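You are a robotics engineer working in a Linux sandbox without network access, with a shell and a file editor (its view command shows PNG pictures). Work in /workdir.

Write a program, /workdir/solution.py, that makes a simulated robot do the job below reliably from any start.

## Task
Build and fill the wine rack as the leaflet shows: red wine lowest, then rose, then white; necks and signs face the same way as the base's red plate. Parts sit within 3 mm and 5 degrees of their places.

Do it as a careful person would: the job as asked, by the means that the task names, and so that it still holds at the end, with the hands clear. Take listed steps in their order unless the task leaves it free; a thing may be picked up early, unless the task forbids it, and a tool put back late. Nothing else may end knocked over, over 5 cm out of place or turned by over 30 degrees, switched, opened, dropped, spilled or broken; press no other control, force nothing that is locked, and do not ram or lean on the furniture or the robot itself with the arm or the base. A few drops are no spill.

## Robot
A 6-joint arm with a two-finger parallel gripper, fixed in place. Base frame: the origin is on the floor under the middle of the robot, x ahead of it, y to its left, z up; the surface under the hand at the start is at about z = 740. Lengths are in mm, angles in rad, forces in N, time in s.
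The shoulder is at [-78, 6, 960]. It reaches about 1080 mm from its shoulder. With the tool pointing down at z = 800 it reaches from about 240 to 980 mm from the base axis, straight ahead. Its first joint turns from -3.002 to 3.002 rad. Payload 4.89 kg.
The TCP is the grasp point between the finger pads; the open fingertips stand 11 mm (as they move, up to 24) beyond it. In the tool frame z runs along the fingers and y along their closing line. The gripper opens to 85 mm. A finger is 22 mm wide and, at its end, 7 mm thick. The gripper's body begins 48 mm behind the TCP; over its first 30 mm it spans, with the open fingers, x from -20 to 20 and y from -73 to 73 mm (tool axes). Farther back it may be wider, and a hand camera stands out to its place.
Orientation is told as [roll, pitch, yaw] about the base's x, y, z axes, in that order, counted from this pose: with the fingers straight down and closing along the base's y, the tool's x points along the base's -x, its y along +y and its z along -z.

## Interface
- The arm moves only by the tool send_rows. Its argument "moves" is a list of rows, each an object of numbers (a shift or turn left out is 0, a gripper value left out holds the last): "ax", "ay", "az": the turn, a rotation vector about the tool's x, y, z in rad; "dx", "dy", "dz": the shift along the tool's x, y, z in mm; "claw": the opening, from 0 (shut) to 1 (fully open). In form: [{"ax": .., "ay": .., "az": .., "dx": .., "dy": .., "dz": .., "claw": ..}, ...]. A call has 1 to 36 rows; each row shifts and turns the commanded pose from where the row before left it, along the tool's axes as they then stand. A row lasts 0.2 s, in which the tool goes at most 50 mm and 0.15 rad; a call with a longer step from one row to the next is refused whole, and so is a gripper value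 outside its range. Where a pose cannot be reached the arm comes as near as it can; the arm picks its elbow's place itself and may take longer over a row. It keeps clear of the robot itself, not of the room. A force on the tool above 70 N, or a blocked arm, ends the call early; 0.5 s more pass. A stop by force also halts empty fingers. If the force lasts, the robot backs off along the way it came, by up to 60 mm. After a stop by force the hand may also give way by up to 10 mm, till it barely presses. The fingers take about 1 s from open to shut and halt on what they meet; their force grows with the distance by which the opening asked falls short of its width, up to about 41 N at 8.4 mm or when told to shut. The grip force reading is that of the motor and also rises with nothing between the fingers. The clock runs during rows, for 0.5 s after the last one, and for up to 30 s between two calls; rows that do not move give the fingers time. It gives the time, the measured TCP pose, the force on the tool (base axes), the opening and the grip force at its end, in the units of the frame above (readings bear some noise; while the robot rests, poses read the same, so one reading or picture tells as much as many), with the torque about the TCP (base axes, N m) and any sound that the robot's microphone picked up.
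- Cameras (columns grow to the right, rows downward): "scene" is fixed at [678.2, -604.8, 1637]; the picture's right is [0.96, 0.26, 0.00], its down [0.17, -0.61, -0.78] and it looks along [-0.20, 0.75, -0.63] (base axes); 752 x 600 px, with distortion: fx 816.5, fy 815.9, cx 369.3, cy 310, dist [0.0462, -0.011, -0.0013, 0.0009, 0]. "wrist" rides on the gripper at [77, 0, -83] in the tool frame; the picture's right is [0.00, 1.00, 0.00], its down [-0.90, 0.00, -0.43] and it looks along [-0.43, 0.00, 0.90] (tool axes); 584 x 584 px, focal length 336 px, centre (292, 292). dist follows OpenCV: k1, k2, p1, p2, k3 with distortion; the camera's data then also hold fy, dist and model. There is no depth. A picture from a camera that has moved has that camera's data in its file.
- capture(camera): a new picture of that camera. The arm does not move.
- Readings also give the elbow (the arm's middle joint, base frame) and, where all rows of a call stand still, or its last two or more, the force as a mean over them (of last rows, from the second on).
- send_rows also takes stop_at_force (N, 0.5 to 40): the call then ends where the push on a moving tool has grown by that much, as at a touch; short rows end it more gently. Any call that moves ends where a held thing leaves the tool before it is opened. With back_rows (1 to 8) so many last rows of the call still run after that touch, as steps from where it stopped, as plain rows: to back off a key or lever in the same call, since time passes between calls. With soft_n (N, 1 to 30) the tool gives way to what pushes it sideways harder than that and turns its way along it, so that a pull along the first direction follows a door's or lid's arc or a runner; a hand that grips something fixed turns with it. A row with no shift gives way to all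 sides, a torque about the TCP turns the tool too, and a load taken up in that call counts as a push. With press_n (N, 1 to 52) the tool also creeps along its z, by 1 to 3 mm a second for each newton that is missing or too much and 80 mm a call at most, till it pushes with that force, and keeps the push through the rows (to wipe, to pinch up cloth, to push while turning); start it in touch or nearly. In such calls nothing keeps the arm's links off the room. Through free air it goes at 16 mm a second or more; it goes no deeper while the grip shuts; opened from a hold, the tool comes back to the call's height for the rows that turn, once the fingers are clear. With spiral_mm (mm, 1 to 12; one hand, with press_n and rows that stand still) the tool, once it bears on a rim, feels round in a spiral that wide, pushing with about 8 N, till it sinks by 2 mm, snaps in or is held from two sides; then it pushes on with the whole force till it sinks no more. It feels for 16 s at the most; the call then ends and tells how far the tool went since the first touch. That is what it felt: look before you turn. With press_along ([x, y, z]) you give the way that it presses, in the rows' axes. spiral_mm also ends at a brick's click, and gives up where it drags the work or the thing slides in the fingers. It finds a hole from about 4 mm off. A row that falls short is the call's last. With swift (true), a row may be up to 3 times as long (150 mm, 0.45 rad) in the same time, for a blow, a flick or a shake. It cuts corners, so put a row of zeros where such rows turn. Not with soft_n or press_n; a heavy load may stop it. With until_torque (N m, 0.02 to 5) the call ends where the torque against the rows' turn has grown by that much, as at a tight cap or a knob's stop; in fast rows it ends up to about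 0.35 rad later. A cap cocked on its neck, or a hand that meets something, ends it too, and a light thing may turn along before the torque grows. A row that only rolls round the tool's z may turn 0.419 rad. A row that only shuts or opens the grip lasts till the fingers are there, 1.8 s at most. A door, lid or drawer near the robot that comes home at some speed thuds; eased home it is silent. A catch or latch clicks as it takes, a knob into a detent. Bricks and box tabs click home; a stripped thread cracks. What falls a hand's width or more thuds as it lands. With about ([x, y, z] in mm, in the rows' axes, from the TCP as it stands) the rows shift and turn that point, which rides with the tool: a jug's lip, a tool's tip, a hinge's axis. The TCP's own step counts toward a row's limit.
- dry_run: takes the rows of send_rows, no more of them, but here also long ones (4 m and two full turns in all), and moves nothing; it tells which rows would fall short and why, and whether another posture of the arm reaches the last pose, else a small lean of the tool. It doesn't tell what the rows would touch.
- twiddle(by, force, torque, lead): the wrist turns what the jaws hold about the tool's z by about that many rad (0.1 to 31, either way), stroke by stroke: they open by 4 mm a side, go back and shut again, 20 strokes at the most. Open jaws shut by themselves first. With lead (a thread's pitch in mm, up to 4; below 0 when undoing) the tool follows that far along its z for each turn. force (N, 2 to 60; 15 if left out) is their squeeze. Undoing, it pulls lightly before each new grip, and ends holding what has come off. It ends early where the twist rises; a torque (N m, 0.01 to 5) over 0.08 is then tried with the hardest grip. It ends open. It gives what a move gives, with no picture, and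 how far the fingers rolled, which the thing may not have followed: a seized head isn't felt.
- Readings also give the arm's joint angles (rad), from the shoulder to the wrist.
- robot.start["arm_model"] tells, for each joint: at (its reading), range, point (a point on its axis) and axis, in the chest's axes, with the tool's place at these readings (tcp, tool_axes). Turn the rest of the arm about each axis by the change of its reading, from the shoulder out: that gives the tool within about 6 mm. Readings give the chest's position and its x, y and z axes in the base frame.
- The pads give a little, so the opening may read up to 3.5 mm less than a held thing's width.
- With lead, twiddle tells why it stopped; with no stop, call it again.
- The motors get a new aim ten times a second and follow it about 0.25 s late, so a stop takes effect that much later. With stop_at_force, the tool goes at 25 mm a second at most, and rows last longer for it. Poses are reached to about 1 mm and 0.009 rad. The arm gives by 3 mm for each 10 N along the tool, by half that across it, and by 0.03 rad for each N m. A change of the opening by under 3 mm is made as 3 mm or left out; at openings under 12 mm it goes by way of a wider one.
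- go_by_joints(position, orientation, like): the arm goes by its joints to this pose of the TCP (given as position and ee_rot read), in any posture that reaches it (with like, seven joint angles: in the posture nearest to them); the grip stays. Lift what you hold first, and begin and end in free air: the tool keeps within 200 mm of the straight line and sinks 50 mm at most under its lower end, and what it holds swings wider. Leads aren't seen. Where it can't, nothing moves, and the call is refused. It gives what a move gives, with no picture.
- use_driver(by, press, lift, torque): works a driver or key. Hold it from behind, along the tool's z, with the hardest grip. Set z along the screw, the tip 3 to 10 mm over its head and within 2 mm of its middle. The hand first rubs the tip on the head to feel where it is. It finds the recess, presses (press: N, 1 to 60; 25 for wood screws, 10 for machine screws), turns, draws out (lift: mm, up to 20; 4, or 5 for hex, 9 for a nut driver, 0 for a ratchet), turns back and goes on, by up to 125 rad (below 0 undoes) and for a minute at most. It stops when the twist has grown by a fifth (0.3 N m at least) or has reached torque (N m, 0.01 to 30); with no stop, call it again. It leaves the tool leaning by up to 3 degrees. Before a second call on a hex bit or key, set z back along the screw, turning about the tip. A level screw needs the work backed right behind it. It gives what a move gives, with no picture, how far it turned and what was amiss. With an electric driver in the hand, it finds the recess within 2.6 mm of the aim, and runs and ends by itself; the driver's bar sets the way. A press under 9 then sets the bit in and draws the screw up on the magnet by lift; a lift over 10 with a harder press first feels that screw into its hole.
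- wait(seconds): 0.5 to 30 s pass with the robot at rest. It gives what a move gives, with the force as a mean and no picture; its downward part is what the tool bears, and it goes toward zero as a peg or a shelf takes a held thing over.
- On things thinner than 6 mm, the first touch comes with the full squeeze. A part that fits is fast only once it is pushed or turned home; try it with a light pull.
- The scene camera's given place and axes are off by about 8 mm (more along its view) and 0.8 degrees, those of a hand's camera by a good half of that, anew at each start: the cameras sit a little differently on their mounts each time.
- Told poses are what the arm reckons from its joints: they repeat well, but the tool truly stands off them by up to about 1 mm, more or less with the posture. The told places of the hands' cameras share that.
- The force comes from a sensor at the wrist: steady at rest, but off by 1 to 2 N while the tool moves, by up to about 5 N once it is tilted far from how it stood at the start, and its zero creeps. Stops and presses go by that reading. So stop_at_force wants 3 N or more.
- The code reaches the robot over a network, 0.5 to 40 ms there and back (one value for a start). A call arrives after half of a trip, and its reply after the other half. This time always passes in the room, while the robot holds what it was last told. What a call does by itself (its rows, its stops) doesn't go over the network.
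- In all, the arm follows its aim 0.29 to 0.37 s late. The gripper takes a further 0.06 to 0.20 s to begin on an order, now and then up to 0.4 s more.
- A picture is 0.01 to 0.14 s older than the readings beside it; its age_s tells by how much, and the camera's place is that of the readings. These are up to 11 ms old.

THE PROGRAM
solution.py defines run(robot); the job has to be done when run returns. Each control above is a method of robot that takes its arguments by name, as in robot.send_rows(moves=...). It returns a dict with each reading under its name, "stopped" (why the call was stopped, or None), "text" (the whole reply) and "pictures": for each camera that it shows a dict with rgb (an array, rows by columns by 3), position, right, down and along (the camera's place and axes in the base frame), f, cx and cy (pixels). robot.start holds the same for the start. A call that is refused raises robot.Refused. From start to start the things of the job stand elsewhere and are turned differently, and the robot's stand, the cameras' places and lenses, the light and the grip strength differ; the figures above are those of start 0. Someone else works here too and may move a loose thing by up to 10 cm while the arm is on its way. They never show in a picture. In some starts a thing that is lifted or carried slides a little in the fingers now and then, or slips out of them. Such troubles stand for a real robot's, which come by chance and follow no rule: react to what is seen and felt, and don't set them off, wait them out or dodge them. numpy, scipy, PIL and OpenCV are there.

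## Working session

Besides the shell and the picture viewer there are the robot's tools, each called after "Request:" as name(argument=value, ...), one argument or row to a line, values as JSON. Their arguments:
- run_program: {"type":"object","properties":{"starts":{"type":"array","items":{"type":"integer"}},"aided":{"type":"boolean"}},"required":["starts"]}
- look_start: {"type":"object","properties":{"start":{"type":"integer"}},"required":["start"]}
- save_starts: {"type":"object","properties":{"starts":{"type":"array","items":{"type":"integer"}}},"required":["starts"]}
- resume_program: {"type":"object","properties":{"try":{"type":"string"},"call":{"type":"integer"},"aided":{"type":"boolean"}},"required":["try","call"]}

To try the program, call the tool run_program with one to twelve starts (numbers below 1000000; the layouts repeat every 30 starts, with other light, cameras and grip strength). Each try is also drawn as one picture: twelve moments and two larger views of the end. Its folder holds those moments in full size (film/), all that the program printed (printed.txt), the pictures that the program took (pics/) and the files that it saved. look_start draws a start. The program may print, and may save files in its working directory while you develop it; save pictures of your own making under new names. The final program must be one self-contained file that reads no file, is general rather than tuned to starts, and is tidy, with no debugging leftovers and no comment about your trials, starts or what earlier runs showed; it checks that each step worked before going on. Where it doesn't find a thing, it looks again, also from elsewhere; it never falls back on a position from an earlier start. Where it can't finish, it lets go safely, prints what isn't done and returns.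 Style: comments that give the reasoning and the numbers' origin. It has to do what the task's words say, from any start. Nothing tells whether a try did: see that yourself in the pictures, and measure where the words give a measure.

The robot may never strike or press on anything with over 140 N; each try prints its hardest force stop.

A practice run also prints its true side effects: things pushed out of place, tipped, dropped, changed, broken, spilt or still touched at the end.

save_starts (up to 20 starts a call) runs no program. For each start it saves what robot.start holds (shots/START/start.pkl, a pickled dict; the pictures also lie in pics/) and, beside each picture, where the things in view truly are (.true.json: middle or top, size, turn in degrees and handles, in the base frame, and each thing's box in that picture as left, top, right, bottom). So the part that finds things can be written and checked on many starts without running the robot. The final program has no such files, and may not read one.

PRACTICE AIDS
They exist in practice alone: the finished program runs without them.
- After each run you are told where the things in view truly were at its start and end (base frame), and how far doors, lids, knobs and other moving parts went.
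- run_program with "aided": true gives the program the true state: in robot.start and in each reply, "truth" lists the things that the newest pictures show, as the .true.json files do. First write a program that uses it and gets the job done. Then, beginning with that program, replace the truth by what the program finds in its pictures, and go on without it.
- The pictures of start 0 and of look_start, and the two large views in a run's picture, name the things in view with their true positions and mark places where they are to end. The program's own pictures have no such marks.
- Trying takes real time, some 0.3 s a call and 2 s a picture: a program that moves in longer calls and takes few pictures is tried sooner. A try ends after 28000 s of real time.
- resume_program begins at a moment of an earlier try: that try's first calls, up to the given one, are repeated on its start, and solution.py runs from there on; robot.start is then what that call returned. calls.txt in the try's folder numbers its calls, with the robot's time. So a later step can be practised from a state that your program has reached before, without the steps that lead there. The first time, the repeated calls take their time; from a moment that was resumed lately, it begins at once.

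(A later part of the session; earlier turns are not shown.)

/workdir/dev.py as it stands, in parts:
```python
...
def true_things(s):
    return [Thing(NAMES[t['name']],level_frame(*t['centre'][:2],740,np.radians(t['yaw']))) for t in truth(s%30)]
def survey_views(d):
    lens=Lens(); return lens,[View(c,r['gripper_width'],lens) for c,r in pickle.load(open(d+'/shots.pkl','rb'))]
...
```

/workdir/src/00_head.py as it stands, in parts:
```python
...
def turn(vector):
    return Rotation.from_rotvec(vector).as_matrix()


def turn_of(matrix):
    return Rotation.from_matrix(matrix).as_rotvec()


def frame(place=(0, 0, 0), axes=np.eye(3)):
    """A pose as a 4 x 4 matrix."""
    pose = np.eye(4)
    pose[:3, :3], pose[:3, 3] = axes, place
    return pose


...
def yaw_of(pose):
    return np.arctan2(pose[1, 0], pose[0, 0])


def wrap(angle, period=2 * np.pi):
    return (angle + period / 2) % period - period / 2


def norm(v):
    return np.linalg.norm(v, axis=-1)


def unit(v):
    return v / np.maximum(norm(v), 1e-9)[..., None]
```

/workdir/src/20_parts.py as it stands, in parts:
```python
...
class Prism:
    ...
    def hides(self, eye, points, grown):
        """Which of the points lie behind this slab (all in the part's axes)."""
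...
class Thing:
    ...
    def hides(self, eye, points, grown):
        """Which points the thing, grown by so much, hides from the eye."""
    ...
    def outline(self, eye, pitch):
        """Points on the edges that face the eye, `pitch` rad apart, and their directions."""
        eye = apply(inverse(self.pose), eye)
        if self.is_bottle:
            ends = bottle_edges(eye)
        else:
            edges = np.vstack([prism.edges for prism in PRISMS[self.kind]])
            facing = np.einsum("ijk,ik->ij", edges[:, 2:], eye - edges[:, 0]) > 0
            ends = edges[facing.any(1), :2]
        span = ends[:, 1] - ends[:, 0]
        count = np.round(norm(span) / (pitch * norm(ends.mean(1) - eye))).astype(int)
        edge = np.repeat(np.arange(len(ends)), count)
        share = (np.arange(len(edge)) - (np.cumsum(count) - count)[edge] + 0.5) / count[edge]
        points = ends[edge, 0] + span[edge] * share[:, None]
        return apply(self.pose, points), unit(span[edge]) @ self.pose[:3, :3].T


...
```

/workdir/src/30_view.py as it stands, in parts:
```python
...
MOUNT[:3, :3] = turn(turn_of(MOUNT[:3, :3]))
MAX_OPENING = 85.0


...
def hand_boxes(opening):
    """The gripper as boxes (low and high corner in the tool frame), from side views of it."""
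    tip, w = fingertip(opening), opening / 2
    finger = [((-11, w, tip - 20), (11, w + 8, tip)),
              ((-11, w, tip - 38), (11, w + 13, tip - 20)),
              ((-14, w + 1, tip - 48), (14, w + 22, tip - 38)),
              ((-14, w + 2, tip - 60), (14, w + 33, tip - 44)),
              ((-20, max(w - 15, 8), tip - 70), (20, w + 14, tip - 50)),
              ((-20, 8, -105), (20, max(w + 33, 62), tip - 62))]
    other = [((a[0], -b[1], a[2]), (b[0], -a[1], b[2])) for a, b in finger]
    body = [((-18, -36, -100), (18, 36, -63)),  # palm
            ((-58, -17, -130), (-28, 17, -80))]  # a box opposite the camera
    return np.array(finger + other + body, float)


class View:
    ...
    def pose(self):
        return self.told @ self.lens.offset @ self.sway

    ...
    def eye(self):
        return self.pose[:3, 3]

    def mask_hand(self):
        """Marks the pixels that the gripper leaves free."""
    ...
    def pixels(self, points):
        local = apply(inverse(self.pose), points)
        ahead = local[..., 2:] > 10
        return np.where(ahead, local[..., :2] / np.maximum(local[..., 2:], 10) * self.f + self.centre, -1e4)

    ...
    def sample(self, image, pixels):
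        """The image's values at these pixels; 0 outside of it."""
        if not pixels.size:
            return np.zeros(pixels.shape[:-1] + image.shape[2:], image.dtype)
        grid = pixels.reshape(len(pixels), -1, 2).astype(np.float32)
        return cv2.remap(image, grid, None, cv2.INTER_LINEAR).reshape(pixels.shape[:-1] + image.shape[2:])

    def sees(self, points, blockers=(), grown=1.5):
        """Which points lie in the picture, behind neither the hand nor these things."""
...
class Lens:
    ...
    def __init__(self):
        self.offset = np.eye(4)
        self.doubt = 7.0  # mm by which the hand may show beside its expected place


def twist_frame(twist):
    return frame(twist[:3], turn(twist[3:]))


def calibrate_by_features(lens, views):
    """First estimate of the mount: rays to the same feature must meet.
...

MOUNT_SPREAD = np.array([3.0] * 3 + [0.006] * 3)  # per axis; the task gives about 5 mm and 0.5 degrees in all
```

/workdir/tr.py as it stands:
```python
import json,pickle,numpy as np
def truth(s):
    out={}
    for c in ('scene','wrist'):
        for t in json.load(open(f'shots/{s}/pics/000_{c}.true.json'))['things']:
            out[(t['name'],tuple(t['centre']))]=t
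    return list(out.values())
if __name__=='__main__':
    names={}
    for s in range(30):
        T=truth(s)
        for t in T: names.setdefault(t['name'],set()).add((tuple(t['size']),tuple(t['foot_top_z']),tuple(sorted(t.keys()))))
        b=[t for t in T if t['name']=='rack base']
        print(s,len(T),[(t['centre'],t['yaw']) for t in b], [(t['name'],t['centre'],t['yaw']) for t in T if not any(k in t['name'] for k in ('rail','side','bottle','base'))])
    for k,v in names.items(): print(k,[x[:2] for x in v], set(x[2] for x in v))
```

View /workdir/v/a.png

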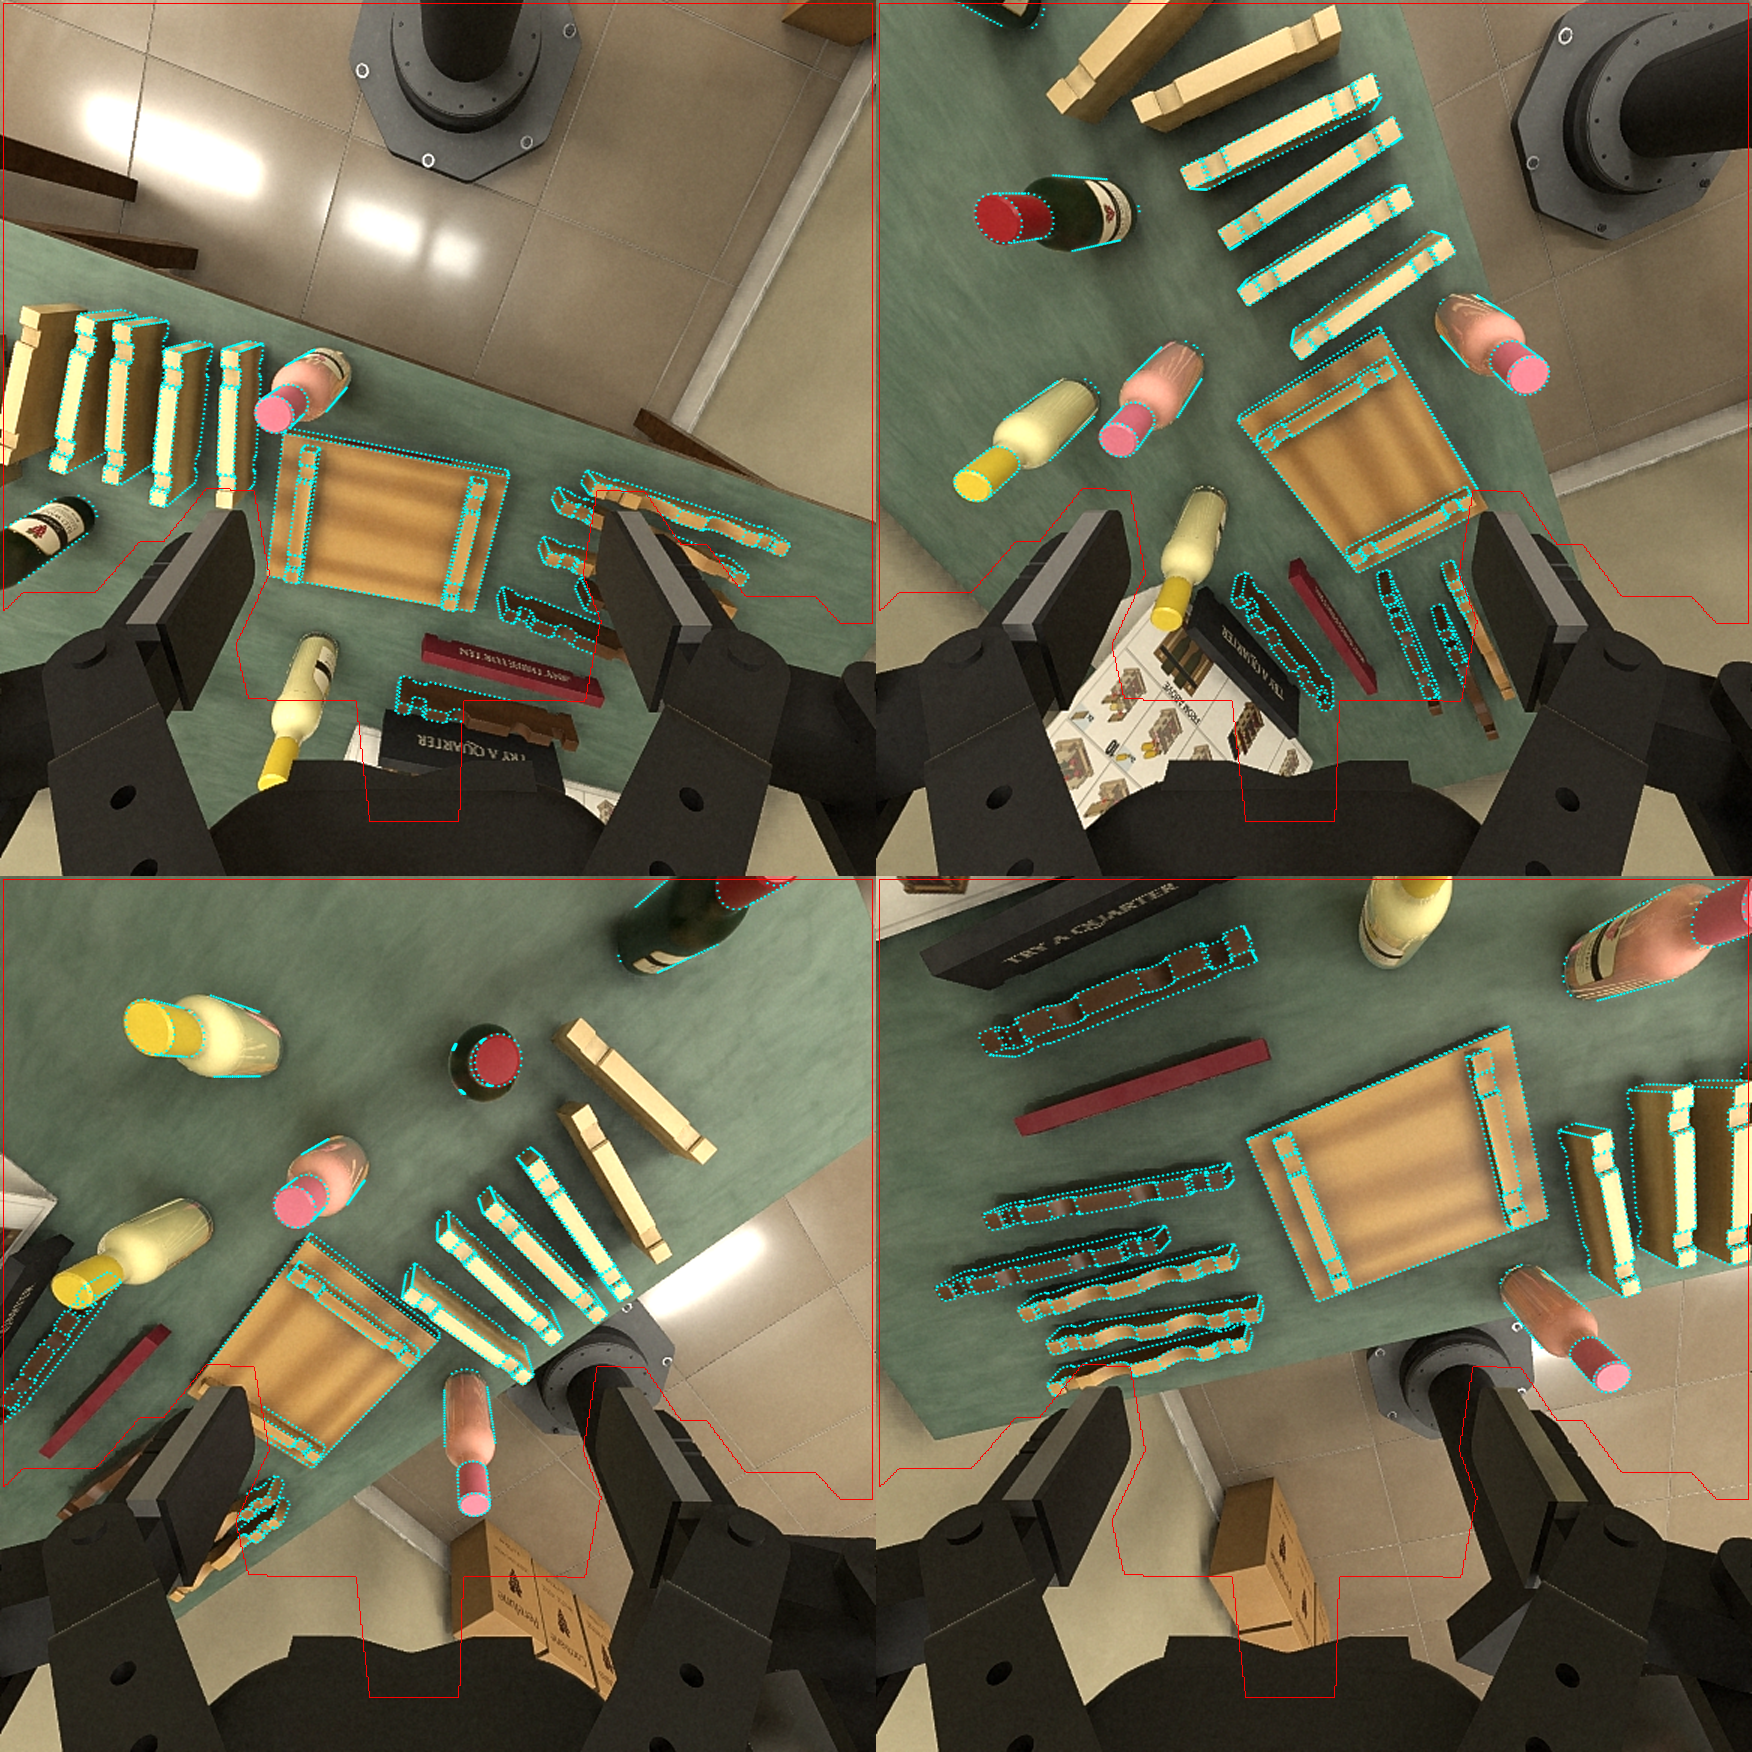

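```bash
cd /workdir; python3 - <<'E'
s=open('src/30_view.py').read()
a=s.index("    finger = ["); b=s.index("    other = [")
s=s[:a]+'''    finger = [((-11, w, tip - 20), (11, w + 8, tip)),  # the pad
              ((-11, w, tip - 38), (11, w + 12, tip - 20)),
              ((-14, w + 1, tip - 50), (14, w + 22, tip - 38)),  # the knuckle
              ((-14, w + 14, tip - 62), (14, w + 33, tip - 43))]
    for share in np.linspace(0, 1, 5):  # the inner and the outer link, each as a chain of boxes
        y, z = (1 - share) * (w + 8) + share * 14, (1 - share) * (tip - 46) - share * 66
        finger.append(((-20, y - 7, z - 7), (20, y + 7, z + 6)))
        y, z = (1 - share) * (w + 25) + share * (w / 2 + 44), (1 - share) * (tip - 55) - share * 88
        finger.append(((-14, y - 9, z - 7), (14, y + 8, z + 7)))
'''+s[b:]
s=s.replace("((-18, -36, -100), (18, 36, -63)),  # palm","((-20, -24, -60), (20, 24, -48)), ((-20, -42, -100), (20, 42, -60)),  # the palm")
s=s.replace("MOUNT_SPREAD = np.array([3.0] * 3 + [0.006] * 3)  # per axis; the task gives about 5 mm and 0.5 degrees in all\n\n\n","")
s=s.replace("MAX_OPENING = 85.0\n","MOUNT_SPREAD = np.array([4.0] * 3 + [0.007] * 3)  # the task: a good half of 8 mm and 0.8 degrees\nMAX_OPENING = 85.0\n")
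s=s.replace("self.doubt = 7.0","self.doubt = 9.0")
open('src/30_view.py','w').write(s)
s=open('src/20_parts.py').read()
s=s.replace("count = np.round(norm(span) / (pitch * norm(ends.mean(1) - eye))).astype(int)","count = np.round(norm(unit(ends[:, 1] - eye) - unit(ends[:, 0] - eye)) / pitch).astype(int)")
open('src/20_parts.py','w').write(s)
E
cat > src/40_fit.py <<'E'
# ---------------------------------------------------------------- fitting edges

STEP = 0.5  # pixels between the samples across an edge
# How far a pose may be expected to lie off, as a shift and a turn in level axes.
ON_TABLE = np.array([20, 20, 1e-3, 1e-6, 1e-6, 0.2])
IN_PLACE = np.array([3, 3, 3, 0.03, 0.03, 0.03])
SWAY = np.array([0.3] * 3 + [0.001] * 3)  # the told poses' error, from posture to posture


class Trace:
    """The picture's contrast across a thing's expected edges."""

    def __init__(self, view, thing, others, reach):
        self.view, self.thing = view, thing
        points, along = thing.outline(view.eye, 4 / view.f)
        seen = view.sees(points, [t for t in others if t is not thing], 0.5)
        points, along = points[seen], along[seen]
        seen = ~thing.hides(view.eye, points + 1.5 * unit(view.eye - points), -0.3)
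        points, along = points[seen], along[seen]
        self.points, self.along = points, along
        self.pixels = pixels = view.pixels(points)
        tangent = unit(view.pixels(points + along) - pixels)
        self.normal = normal = tangent[:, ::-1] * [1, -1]
        # Pixels across the edge for each mm that its point moves.
        depth = (points - view.eye) @ view.pose[:3, 2]
        slant = np.sum(normal * (pixels - view.centre), 1) / view.f
        self.pull = np.c_[normal, -slant] @ view.pose[:3, :3].T * (view.f / depth)[:, None]
        # Two edges under 3 pixels apart blur into each other.
        apart = pixels[None] - pixels[:, None]
        aside = np.abs(np.einsum("ijk,ik->ij", apart, normal))
        beside = np.abs(np.einsum("ijk,ik->ij", apart, tangent)) < 2.5
        self.clean = ~(beside & (aside > 0.5) & (aside < 2.8) & (np.abs(tangent @ tangent.T) > 0.8)).any(1)
        half = int(reach / STEP) + 1
        self.offsets = np.arange(-half, half + 1) * STEP
        wide = np.arange(-half - 1, half + 2) * STEP
        line = pixels[:, None] + normal[:, None] * wide[:, None]
        colours = sum(view.sample(view.smooth, line + k * tangent[:, None]) for k in (-1.2, 0, 1.2)) / 3
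        self.slope = norm(colours[:, 2:] - colours[:, :-2]) * (view.sample(view.free, line[:, 1:-1]) > 0)
        # Contrast counts relative to the brightness, and levels off, so that dark parts count as well.
        floor = 1.5 + 0.035 * norm(colours[:, 1:-1])
        self.contrast = self.slope ** 2 / (self.slope ** 2 + floor ** 2)

    def lever(self, origin):
        """Pixels across each edge for a shift and a turn about the origin."""
        return np.c_[self.pull, np.cross(self.points - origin, self.pull)]

    def peaks(self, width):
        """Where the edges truly are (pixels off), and how much each one counts."""
        slope = self.slope
        top = (slope[:, 1:-1] >= slope[:, :-2]) & (slope[:, 1:-1] > slope[:, 2:])
        merit = top * np.sqrt(slope[:, 1:-1]) * np.exp(-0.5 * (self.offsets[1:-1] / width) ** 2)
        rows, best = np.arange(len(slope)), merit.argmax(1) + 1
        a, b, c = slope[rows, best - 1], slope[rows, best], slope[rows, best + 1]
        offset = self.offsets[best] + STEP * 0.5 * (a - c) / np.minimum(a - 2 * b + c, -1e-6)
        found = top[rows, best - 1] & (a > 0) & (c > 0)
        return np.where(found, offset, 0), found * self.contrast[rows, best]


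def moved(pose, twist, origin):
    """The pose after a turn about the origin and a shift, both in base axes."""
    axes = turn(twist[3:])
    return frame(origin + twist[:3] + axes @ (pose[:3, 3] - origin), axes @ pose[:3, :3])


def snap(group, views, others, ranges, axes):
    """Moves a rigid group to where its edges have the most contrast.

    `ranges` maps up to three of the six freedoms (in `axes`) to how far each is
    searched. All edges move together, so a neighbouring edge can't lead astray.
    """
    origin = np.mean([t.middle for t in group], 0)
    near = min(norm(v.eye - origin) for v in views)
    span = sum(r * (1 if k < 3 else 120) for k, r in ranges.items())
    traces = [Trace(v, t, others, min(span * v.f / near, 45) + 2) for v in views for t in group]
    traces = [t for t in traces if len(t.points)]
    if not traces:
        return
    pixel = near / views[0].f  # mm
    grids = [np.linspace(-r, r, 2 * int(np.clip(r * (1 if k < 3 else 100) / pixel / 1.2, 1, 12)) + 1)
             for k, r in ranges.items()]
    tries = np.zeros((np.prod([len(g) for g in grids]), 6), np.float32)
    tries[:, list(ranges)] = list(itertools.product(*grids))
    tries = tries @ np.kron(np.eye(2), axes.T).astype(np.float32)
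    score = np.zeros(len(tries))
    for trace in traces:
        worth = cv2.GaussianBlur((trace.contrast * trace.slope ** 0.25).astype(np.float32), (7, 1), 1.2)
        column = trace.lever(origin).astype(np.float32) @ tries.T / STEP + len(trace.offsets) // 2
        column = np.clip(column + 0.5, 0, len(trace.offsets) - 1).astype(np.int32)
        score += np.take_along_axis(worth, column, 1).sum(0)
    for thing in group:
        thing.pose = moved(thing.pose, tries[score.argmax()].astype(float), origin)


def refine(groups, views, others, spread, axes=np.eye(3), lens=None, widths=(2.5, 1.5, 1.0)):
    """Least-squares fit of rigid groups of things to their edges in the views.

    `spread` holds each group to its present pose, along `axes`. With `lens`, the
    camera's mount and each view's own small error are fitted as well.
    """
    count = len(groups) + (1 + len(views) if lens else 0)
    into = np.kron(np.eye(2), axes)
    stiffness = np.zeros((6 * count, 6 * count))
    total = np.zeros((count, 6))
    for k in range(count):
        block = (into @ np.diag(spread ** -2.0) @ into.T if k < len(groups)
                 else np.diag((MOUNT_SPREAD if k == len(groups) else SWAY) ** -2.0))
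        stiffness[6 * k:6 * k + 6, 6 * k:6 * k + 6] = block
    if lens:
        total[len(groups)] = np.r_[lens.offset[:3, 3], turn_of(lens.offset[:3, :3])]
    for width in widths:
        origins = [np.mean([t.middle for t in group], 0) for group in groups]
        terms = []
        for (g, group), (v, view) in itertools.product(enumerate(groups), enumerate(views)):
            for thing in group:
                trace = Trace(view, thing, others, 2 * width + 1)
                if len(trace.points) < 3:
                    continue
                offset, weight = trace.peaks(width)
                lever, blocks = trace.lever(origins[g]), [g]
                if lens:
                    camera = -trace.lever(view.eye) @ np.kron(np.eye(2), view.pose[:3, :3])
                    lever, blocks = np.c_[lever, camera, camera], [g, len(groups), len(groups) + 1 + v]
                index = (6 * np.array(blocks)[:, None] + np.arange(6)).ravel()
                terms.append((index, lever, offset, weight * np.where(trace.clean, 1, 0.05)))
        step = np.zeros(6 * count)
        for scale in np.array([1, 0.5, 0.3, 0.3]) * width:  # outliers lose their weight step by step
            left, right = stiffness.copy(), -stiffness @ total.ravel()
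            for index, lever, offset, weight in terms:
                weight = weight / (1 + ((offset - lever @ step[index]) / scale) ** 2) ** 2
                left[np.ix_(index, index)] += lever.T @ (lever * weight[:, None])
                right[index] += lever.T @ (weight * offset)
            step = np.linalg.solve(left, right)
        step = step.reshape(count, 6)
        total += step
        for group, twist, origin in zip(groups, step, origins):
            for thing in group:
                thing.pose = moved(thing.pose, twist, origin)
        if lens:
            lens.offset = twist_frame(total[len(groups)])
            for view, twist in zip(views, total[len(groups) + 1:]):
                view.sway = twist_frame(twist)


def support(thing, views, others):
    """The share of a thing's edges that show where expected, and how many were checked.

    Lengthwise and crosswise edges count half each: a part that has moved along
    itself still has its long edges in place.
    """
    hits, lengthwise = [], []
    for view in views:
        trace = Trace(view, thing, others, 3)
        if len(trace.points):
            offset, weight = trace.peaks(1.0)
            allowed = np.maximum(0.9, 0.6 * norm(trace.pull))
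            hits.append(((np.abs(offset) < allowed) & (weight > 0.3))[trace.clean])
            lengthwise.append((np.abs(trace.along @ thing.pose[:3, 2 if thing.is_bottle else 0]) > 0.5)[trace.clean])
    if not hits:
        return 0.0, 0
    hits, lengthwise = np.concatenate(hits), np.concatenate(lengthwise)
    shares = [hits[pick].mean() for pick in (lengthwise, ~lengthwise) if pick.sum() >= 3]
    return (float(np.mean(shares)) if shares else 0.0), len(hits)


E
cat > t1.py <<'E'
from dev import *
out={}
for d in sorted(glob.glob('runs/009_*')):
    s=int(d.split('start')[1]); lens,V=survey_views(d); calibrate_by_features(lens,V)
    lens.doubt=2
    for v in V: v.mask_hand()
    T=true_things(s); T0=[t.pose.copy() for t in T]; t=time.time()
    print(d,lens.offset[:3,3],turn_of(lens.offset[:3,:3])*1e3)
    refine([[t] for t in T if not t.is_bottle],V,T,ON_TABLE,lens=lens)
    print('        ->        ',lens.offset[:3,3],turn_of(lens.offset[:3,:3])*1e3,round(time.time()-t,1),'sway',np.std([v.sway[:3,3] for v in V],0),np.std([turn_of(v.sway[:3,:3]) for v in V],0)*1e3)
    refine([[t] for t in T if t.is_bottle],V,T,ON_TABLE)
    E=np.array([[*(t.pose[:2,3]-p[:2,3]),np.degrees(wrap(yaw_of(t.pose)-yaw_of(p)))] for t,p in zip(T,T0)])
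    print('   err',E.mean(0),E.std(0),np.abs(E).max(0),'support',np.round([support(t,V,T)[0] for t in T],2))
    out[s]=(lens.offset,[v.sway for v in V],[(t.kind,t.pose) for t in T])
pickle.dump(out,open('cal.pkl','wb'))
E
python3 t1.py
```

```text
runs/009_start30 [ 1.304  3.971 -2.078] [ -1.179 -11.186  -5.6  ]
        ->         [ 1.509  5.31  -3.032] [ -0.332 -10.85   -5.87 ] 1.3 sway [0.046 0.042 0.05 ] [0.211 0.212 0.148]
   err [0.058 0.027 0.292] [0.482 0.552 1.024] [1.346 1.368 3.254] support [0.84 0.87 0.82 0.55 0.61 0.89 0.86 0.89 0.81 0.68 0.67 0.88 0.91 0.9  0.85 0.77]
runs/009_start31 [ 5.385  4.109 -4.898] [8.135 0.138 5.309]
        ->         [ 4.77   1.094 -4.65 ] [2.076 1.828 6.147] 1.2 sway [0.097 0.102 0.086] [0.679 0.602 0.827]
   err [-0.239 -0.156 -0.182] [0.391 0.355 0.733] [0.743 0.706 2.41 ] support [0.85 0.96 0.88 0.59 0.61 0.91 0.92 0.94 0.86 0.74 0.78 0.93 0.92 0.95 0.96 0.74]
runs/009_start34 [ 4.209  5.719 -6.853] [-1.652 -2.837 -3.353]
        ->         [ 4.324  4.937 -5.301] [-1.472 -2.357 -3.37 ] 0.9 sway [0.054 0.084 0.049] [0.492 0.321 0.319]
   err [-0.055 -0.031 -0.207] [0.51  0.302 0.635] [1.127 0.612 1.434] support [0.93 0.92 0.86 0.75 0.71 0.96 0.95 0.91 0.93 0.8  0.74 0.95 0.98 0.88 0.9  0.79]
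runs/009_start40 [ 3.555 -0.445 -2.08 ] [-0.867 10.746  1.113]
        ->         [ 4.119 -0.327 -0.122] [ 0.135 10.667  1.231] 1.1 sway [0.053 0.054 0.058] [0.269 0.322 0.23 ]
   err [-0.181 -0.137 -0.011] [0.333 0.379 0.317] [0.924 0.824 0.605] support [0.85 0.91 0.82 0.53 0.55 0.92 0.9  0.89 0.8  0.68 0.71 0.89 0.86 0.89 0.88 0.58]
runs/009_start42 [4.579 1.373 2.941] [-3.263  0.68  -1.827]
        ->         [4.927 1.381 4.298] [-2.27   0.303 -2.136] 1.0 sway [0.042 0.065 0.057] [0.4   0.221 0.235]
   err [-0.171 -0.595 -0.019] [0.36  0.498 0.288] [0.845 1.567 0.516] support [0.88 0.91 0.89 0.64 0.61 0.93 0.94 0.89 0.87 0.71 0.75 0.95 0.92 0.95 0.89 0.69]
runs/009_start43 [ 0.239  6.248 -0.624] [ 2.191 -0.159  0.597]
        ->         [-0.035  4.153  3.963] [1.976 0.858 0.854] 1.1 sway [0.043 0.055 0.06 ] [0.393 0.369 0.418]
   err [ 0.18  -1.04   0.037] [0.277 0.304 0.598] [0.781 1.553 1.525] support [0.88 0.95 0.92 0.72 0.73 0.95 0.93 0.94 0.85 0.75 0.77 0.92 0.93 0.93 0.9  0.76]
runs/009_start46 [ 1.306 -0.576  1.46 ] [2.238 1.819 3.263]
        ->         [1.938 0.512 1.465] [3.647 1.672 3.024] 1.2 sway [0.044 0.035 0.072] [0.219 0.325 0.235]
   err [ 0.267  0.439 -0.095] [0.336 0.277 0.563] [0.842 1.017 1.824] support [0.86 0.94 0.9  0.61 0.57 0.89 0.88 0.94 0.82 0.72 0.68 0.91 0.9  0.93 0.85 0.73]
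runs/009_start49 [ 2.587 -1.16   0.396] [ 6.504  2.264 -0.029]
        ->         [ 2.188 -1.995  3.482] [6.988 3.479 1.289] 1.3 sway [0.093 0.086 0.085] [0.547 0.625 0.27 ]
   err [ 0.66   0.049 -0.069] [0.403 0.526 0.614] [1.371 1.369 1.821] support [0.86 0.94 0.9  0.57 0.71 0.95 0.94 0.96 0.88 0.73 0.8  0.96 0.89 0.94 0.88 0.79]
runs/009_start54 [-1.831  2.686  0.194] [ 4.647  4.885 -3.996]
        ->         [-1.749  2.063  1.414] [ 4.459  4.979 -4.856] 1.0 sway [0.094 0.08  0.075] [0.541 0.646 0.277]
   err [-0.278 -0.082  0.054] [0.502 0.508 0.393] [1.114 1.561 0.783] support [0.85 0.92 0.82 0.5  0.67 0.93 0.92 0.88 0.83 0.62 0.62 0.91 0.9  0.94 0.8  0.38]
runs/009_start59 [-0.146  1.827  0.152] [-3.915 -1.379 -0.939]
        ->         [0.216 1.666 2.919] [-2.722 -1.171 -1.303] 1.1 sway [0.047 0.061 0.061] [0.341 0.324 0.158]
   err [-0.709  0.191  0.027] [0.37  0.386 0.641] [1.521 0.819 1.613] support [0.81 0.91 0.86 0.57 0.54 0.92 0.89 0.94 0.81 0.52 0.68 0.89 0.89 0.92 0.85 0.66]
```

```bash
cd /workdir && ls && wc -l src/*.py dev.py e4.py && cat src/00_head.py src/10_kin.py
```

```text
cal.pkl
dev.py
e1.py
e2.py
e3.py
e4.py
exp_head.py
geo.py
kin.py
mkexp.sh
mont.py
pics
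rect.py
runs
shots
solution.py
src
start0
t1.py
tr.py
v
   78 src/00_head.py
   57 src/10_kin.py
  165 src/20_parts.py
  150 src/30_view.py
  164 src/40_fit.py
   22 dev.py
   49 e4.py
  685 total
"""Build the wine rack of the leaflet and fill it.

Each of the three levels takes an oak rail (back), a dark rail (front, over the
red plate), two bottles (necks to the front) and two side boards; the two signs
go on top. The notches leave 0.6 mm of play and have 2 mm chamfers, so every
part is measured with the hand camera by fitting its edges: on the table, in
the fingers, and once more in the rack. Lengths are in mm, angles in rad.
"""
import itertools

import cv2
import numpy as np
from scipy.optimize import least_squares
from scipy.spatial.transform import Rotation

# ---------------------------------------------------------------- geometry

EX, EY, EZ = np.eye(3)


def turn(vector):
    return Rotation.from_rotvec(vector).as_matrix()


def turn_of(matrix):
    return Rotation.from_matrix(matrix).as_rotvec()


def frame(place=(0, 0, 0), axes=np.eye(3)):
    """A pose as a 4 x 4 matrix."""
    pose = np.eye(4)
    pose[:3, :3], pose[:3, 3] = axes, place
    return pose


def level_frame(x, y, z, yaw):
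    return frame((x, y, z), turn(EZ * yaw))


def inverse(pose):
    return frame(-pose[:3, :3].T @ pose[:3, 3], pose[:3, :3].T)


def apply(pose, points):
    return np.asarray(points, float) @ pose[:3, :3].T + pose[:3, 3]


def shifted(pose, by):
    return frame(pose[:3, 3] + by, pose[:3, :3])


def blend(a, b, share):
    """The pose that lies this share of the way from a to b."""
    twist = turn_of(a[:3, :3].T @ b[:3, :3])
    return frame(a[:3, 3] + share * (b[:3, 3] - a[:3, 3]), a[:3, :3] @ turn(share * twist))


def gap(a, b):
    """Distance and angle between two poses."""
    return norm(b[:3, 3] - a[:3, 3]), norm(turn_of(a[:3, :3].T @ b[:3, :3]))


def yaw_of(pose):
    return np.arctan2(pose[1, 0], pose[0, 0])


def wrap(angle, period=2 * np.pi):
    return (angle + period / 2) % period - period / 2


def norm(v):
    return np.linalg.norm(v, axis=-1)


def unit(v):
    return v / np.maximum(norm(v), 1e-9)[..., None]


# ---------------------------------------------------------------- the arm's kinematics

DOWN = np.diag([-1.0, 1.0, -1.0])  # the tool's axes at ee_rot = 0
# Link sizes as robot.start["arm_model"] gives them: the first joint's axis at
# shoulder height, upper arm, forearm, the wrist's two offsets, wrist to TCP.
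HUB = np.array([60.0, 0.0, 960.0])
UPPER_ARM, FOREARM, WRIST_ASIDE, WRIST_AHEAD, HAND_LENGTH = 425.0, 392.0, 134.0, 100.0, 242.0
# The joints' ranges, less a margin; the elbow keeps off full stretch and the
# fifth joint off zero, where the arm would swing wildly for a small step.
JOINT_LOW = np.array([-2.9, -1.6, 0.22, -1.1, 0.35, -3.02])
JOINT_HIGH = np.array([2.9, 1.9, 2.7, 4.6, 2.8, 3.02])


def arm_points(q):
    """The tool's pose, and elbow, forearm's end and both wrist centres."""
    out = np.array([np.cos(q[0]), np.sin(q[0]), 0.0])
    aside = np.array([-out[1], out[0], 0.0])
    elbow = HUB + UPPER_ARM * (np.sin(q[1]) * out + np.cos(q[1]) * EZ)
    end = elbow + FOREARM * (np.sin(q[1] + q[2]) * out + np.cos(q[1] + q[2]) * EZ)
    pitch = q[1] + q[2] - q[3]
    first = end + WRIST_ASIDE * aside
    second = first + WRIST_AHEAD * (np.cos(pitch) * out - np.sin(pitch) * EZ)
    axes = (turn(EZ * q[0]) @ turn(EY * pitch) @ turn(EX * (np.pi / 2 - q[4]))
            @ turn(-EZ * q[5]) @ DOWN)
    return frame(second + HAND_LENGTH * axes[:, 2], axes), elbow, end, first, second


def joints_for(pose):
    """The joint angles for a tool pose in the start's posture, or None."""
    axes = pose[:3, :3]
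    wrist = pose[:3, 3] - HAND_LENGTH * axes[:, 2] - HUB
    radius = np.hypot(wrist[0], wrist[1])
    if radius < WRIST_ASIDE + 80:  # nearer, the hand would meet the arm's foot
        return None
    q0 = np.arctan2(wrist[1], wrist[0]) - np.arcsin(WRIST_ASIDE / radius)
    out = np.array([np.cos(q0), np.sin(q0), 0.0])
    ahead = unit(np.cross(axes[:, 2], [-out[1], out[0], 0.0]))
    pitch = np.arctan2(-ahead[2], ahead @ out)
    end = wrist - WRIST_AHEAD * ahead
    a, b = end @ out, end[2]
    bend = (a * a + b * b - UPPER_ARM ** 2 - FOREARM ** 2) / (2 * UPPER_ARM * FOREARM)
    if abs(bend) > 1:
        return None
    q2 = np.arccos(bend)
    q1 = np.arctan2(a, b) - np.arctan2(FOREARM * np.sin(q2), UPPER_ARM + FOREARM * bend)
    q3 = wrap(q1 + q2 - pitch - 1.8) + 1.8
    rest = (turn(EZ * q0) @ turn(EY * pitch)).T @ axes @ DOWN
    q = np.array([q0, q1, q2, q3, np.pi / 2 - np.arctan2(-rest[1, 2], rest[2, 2]),
                  np.arctan2(rest[0, 1], rest[0, 0])])
    return q if np.all((q > JOINT_LOW) & (q < JOINT_HIGH)) else None


def bearing(point):
    """Direction of a point as seen from the arm's first axis."""
    return np.arctan2(point[1] - HUB[1], point[0] - HUB[0])
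```

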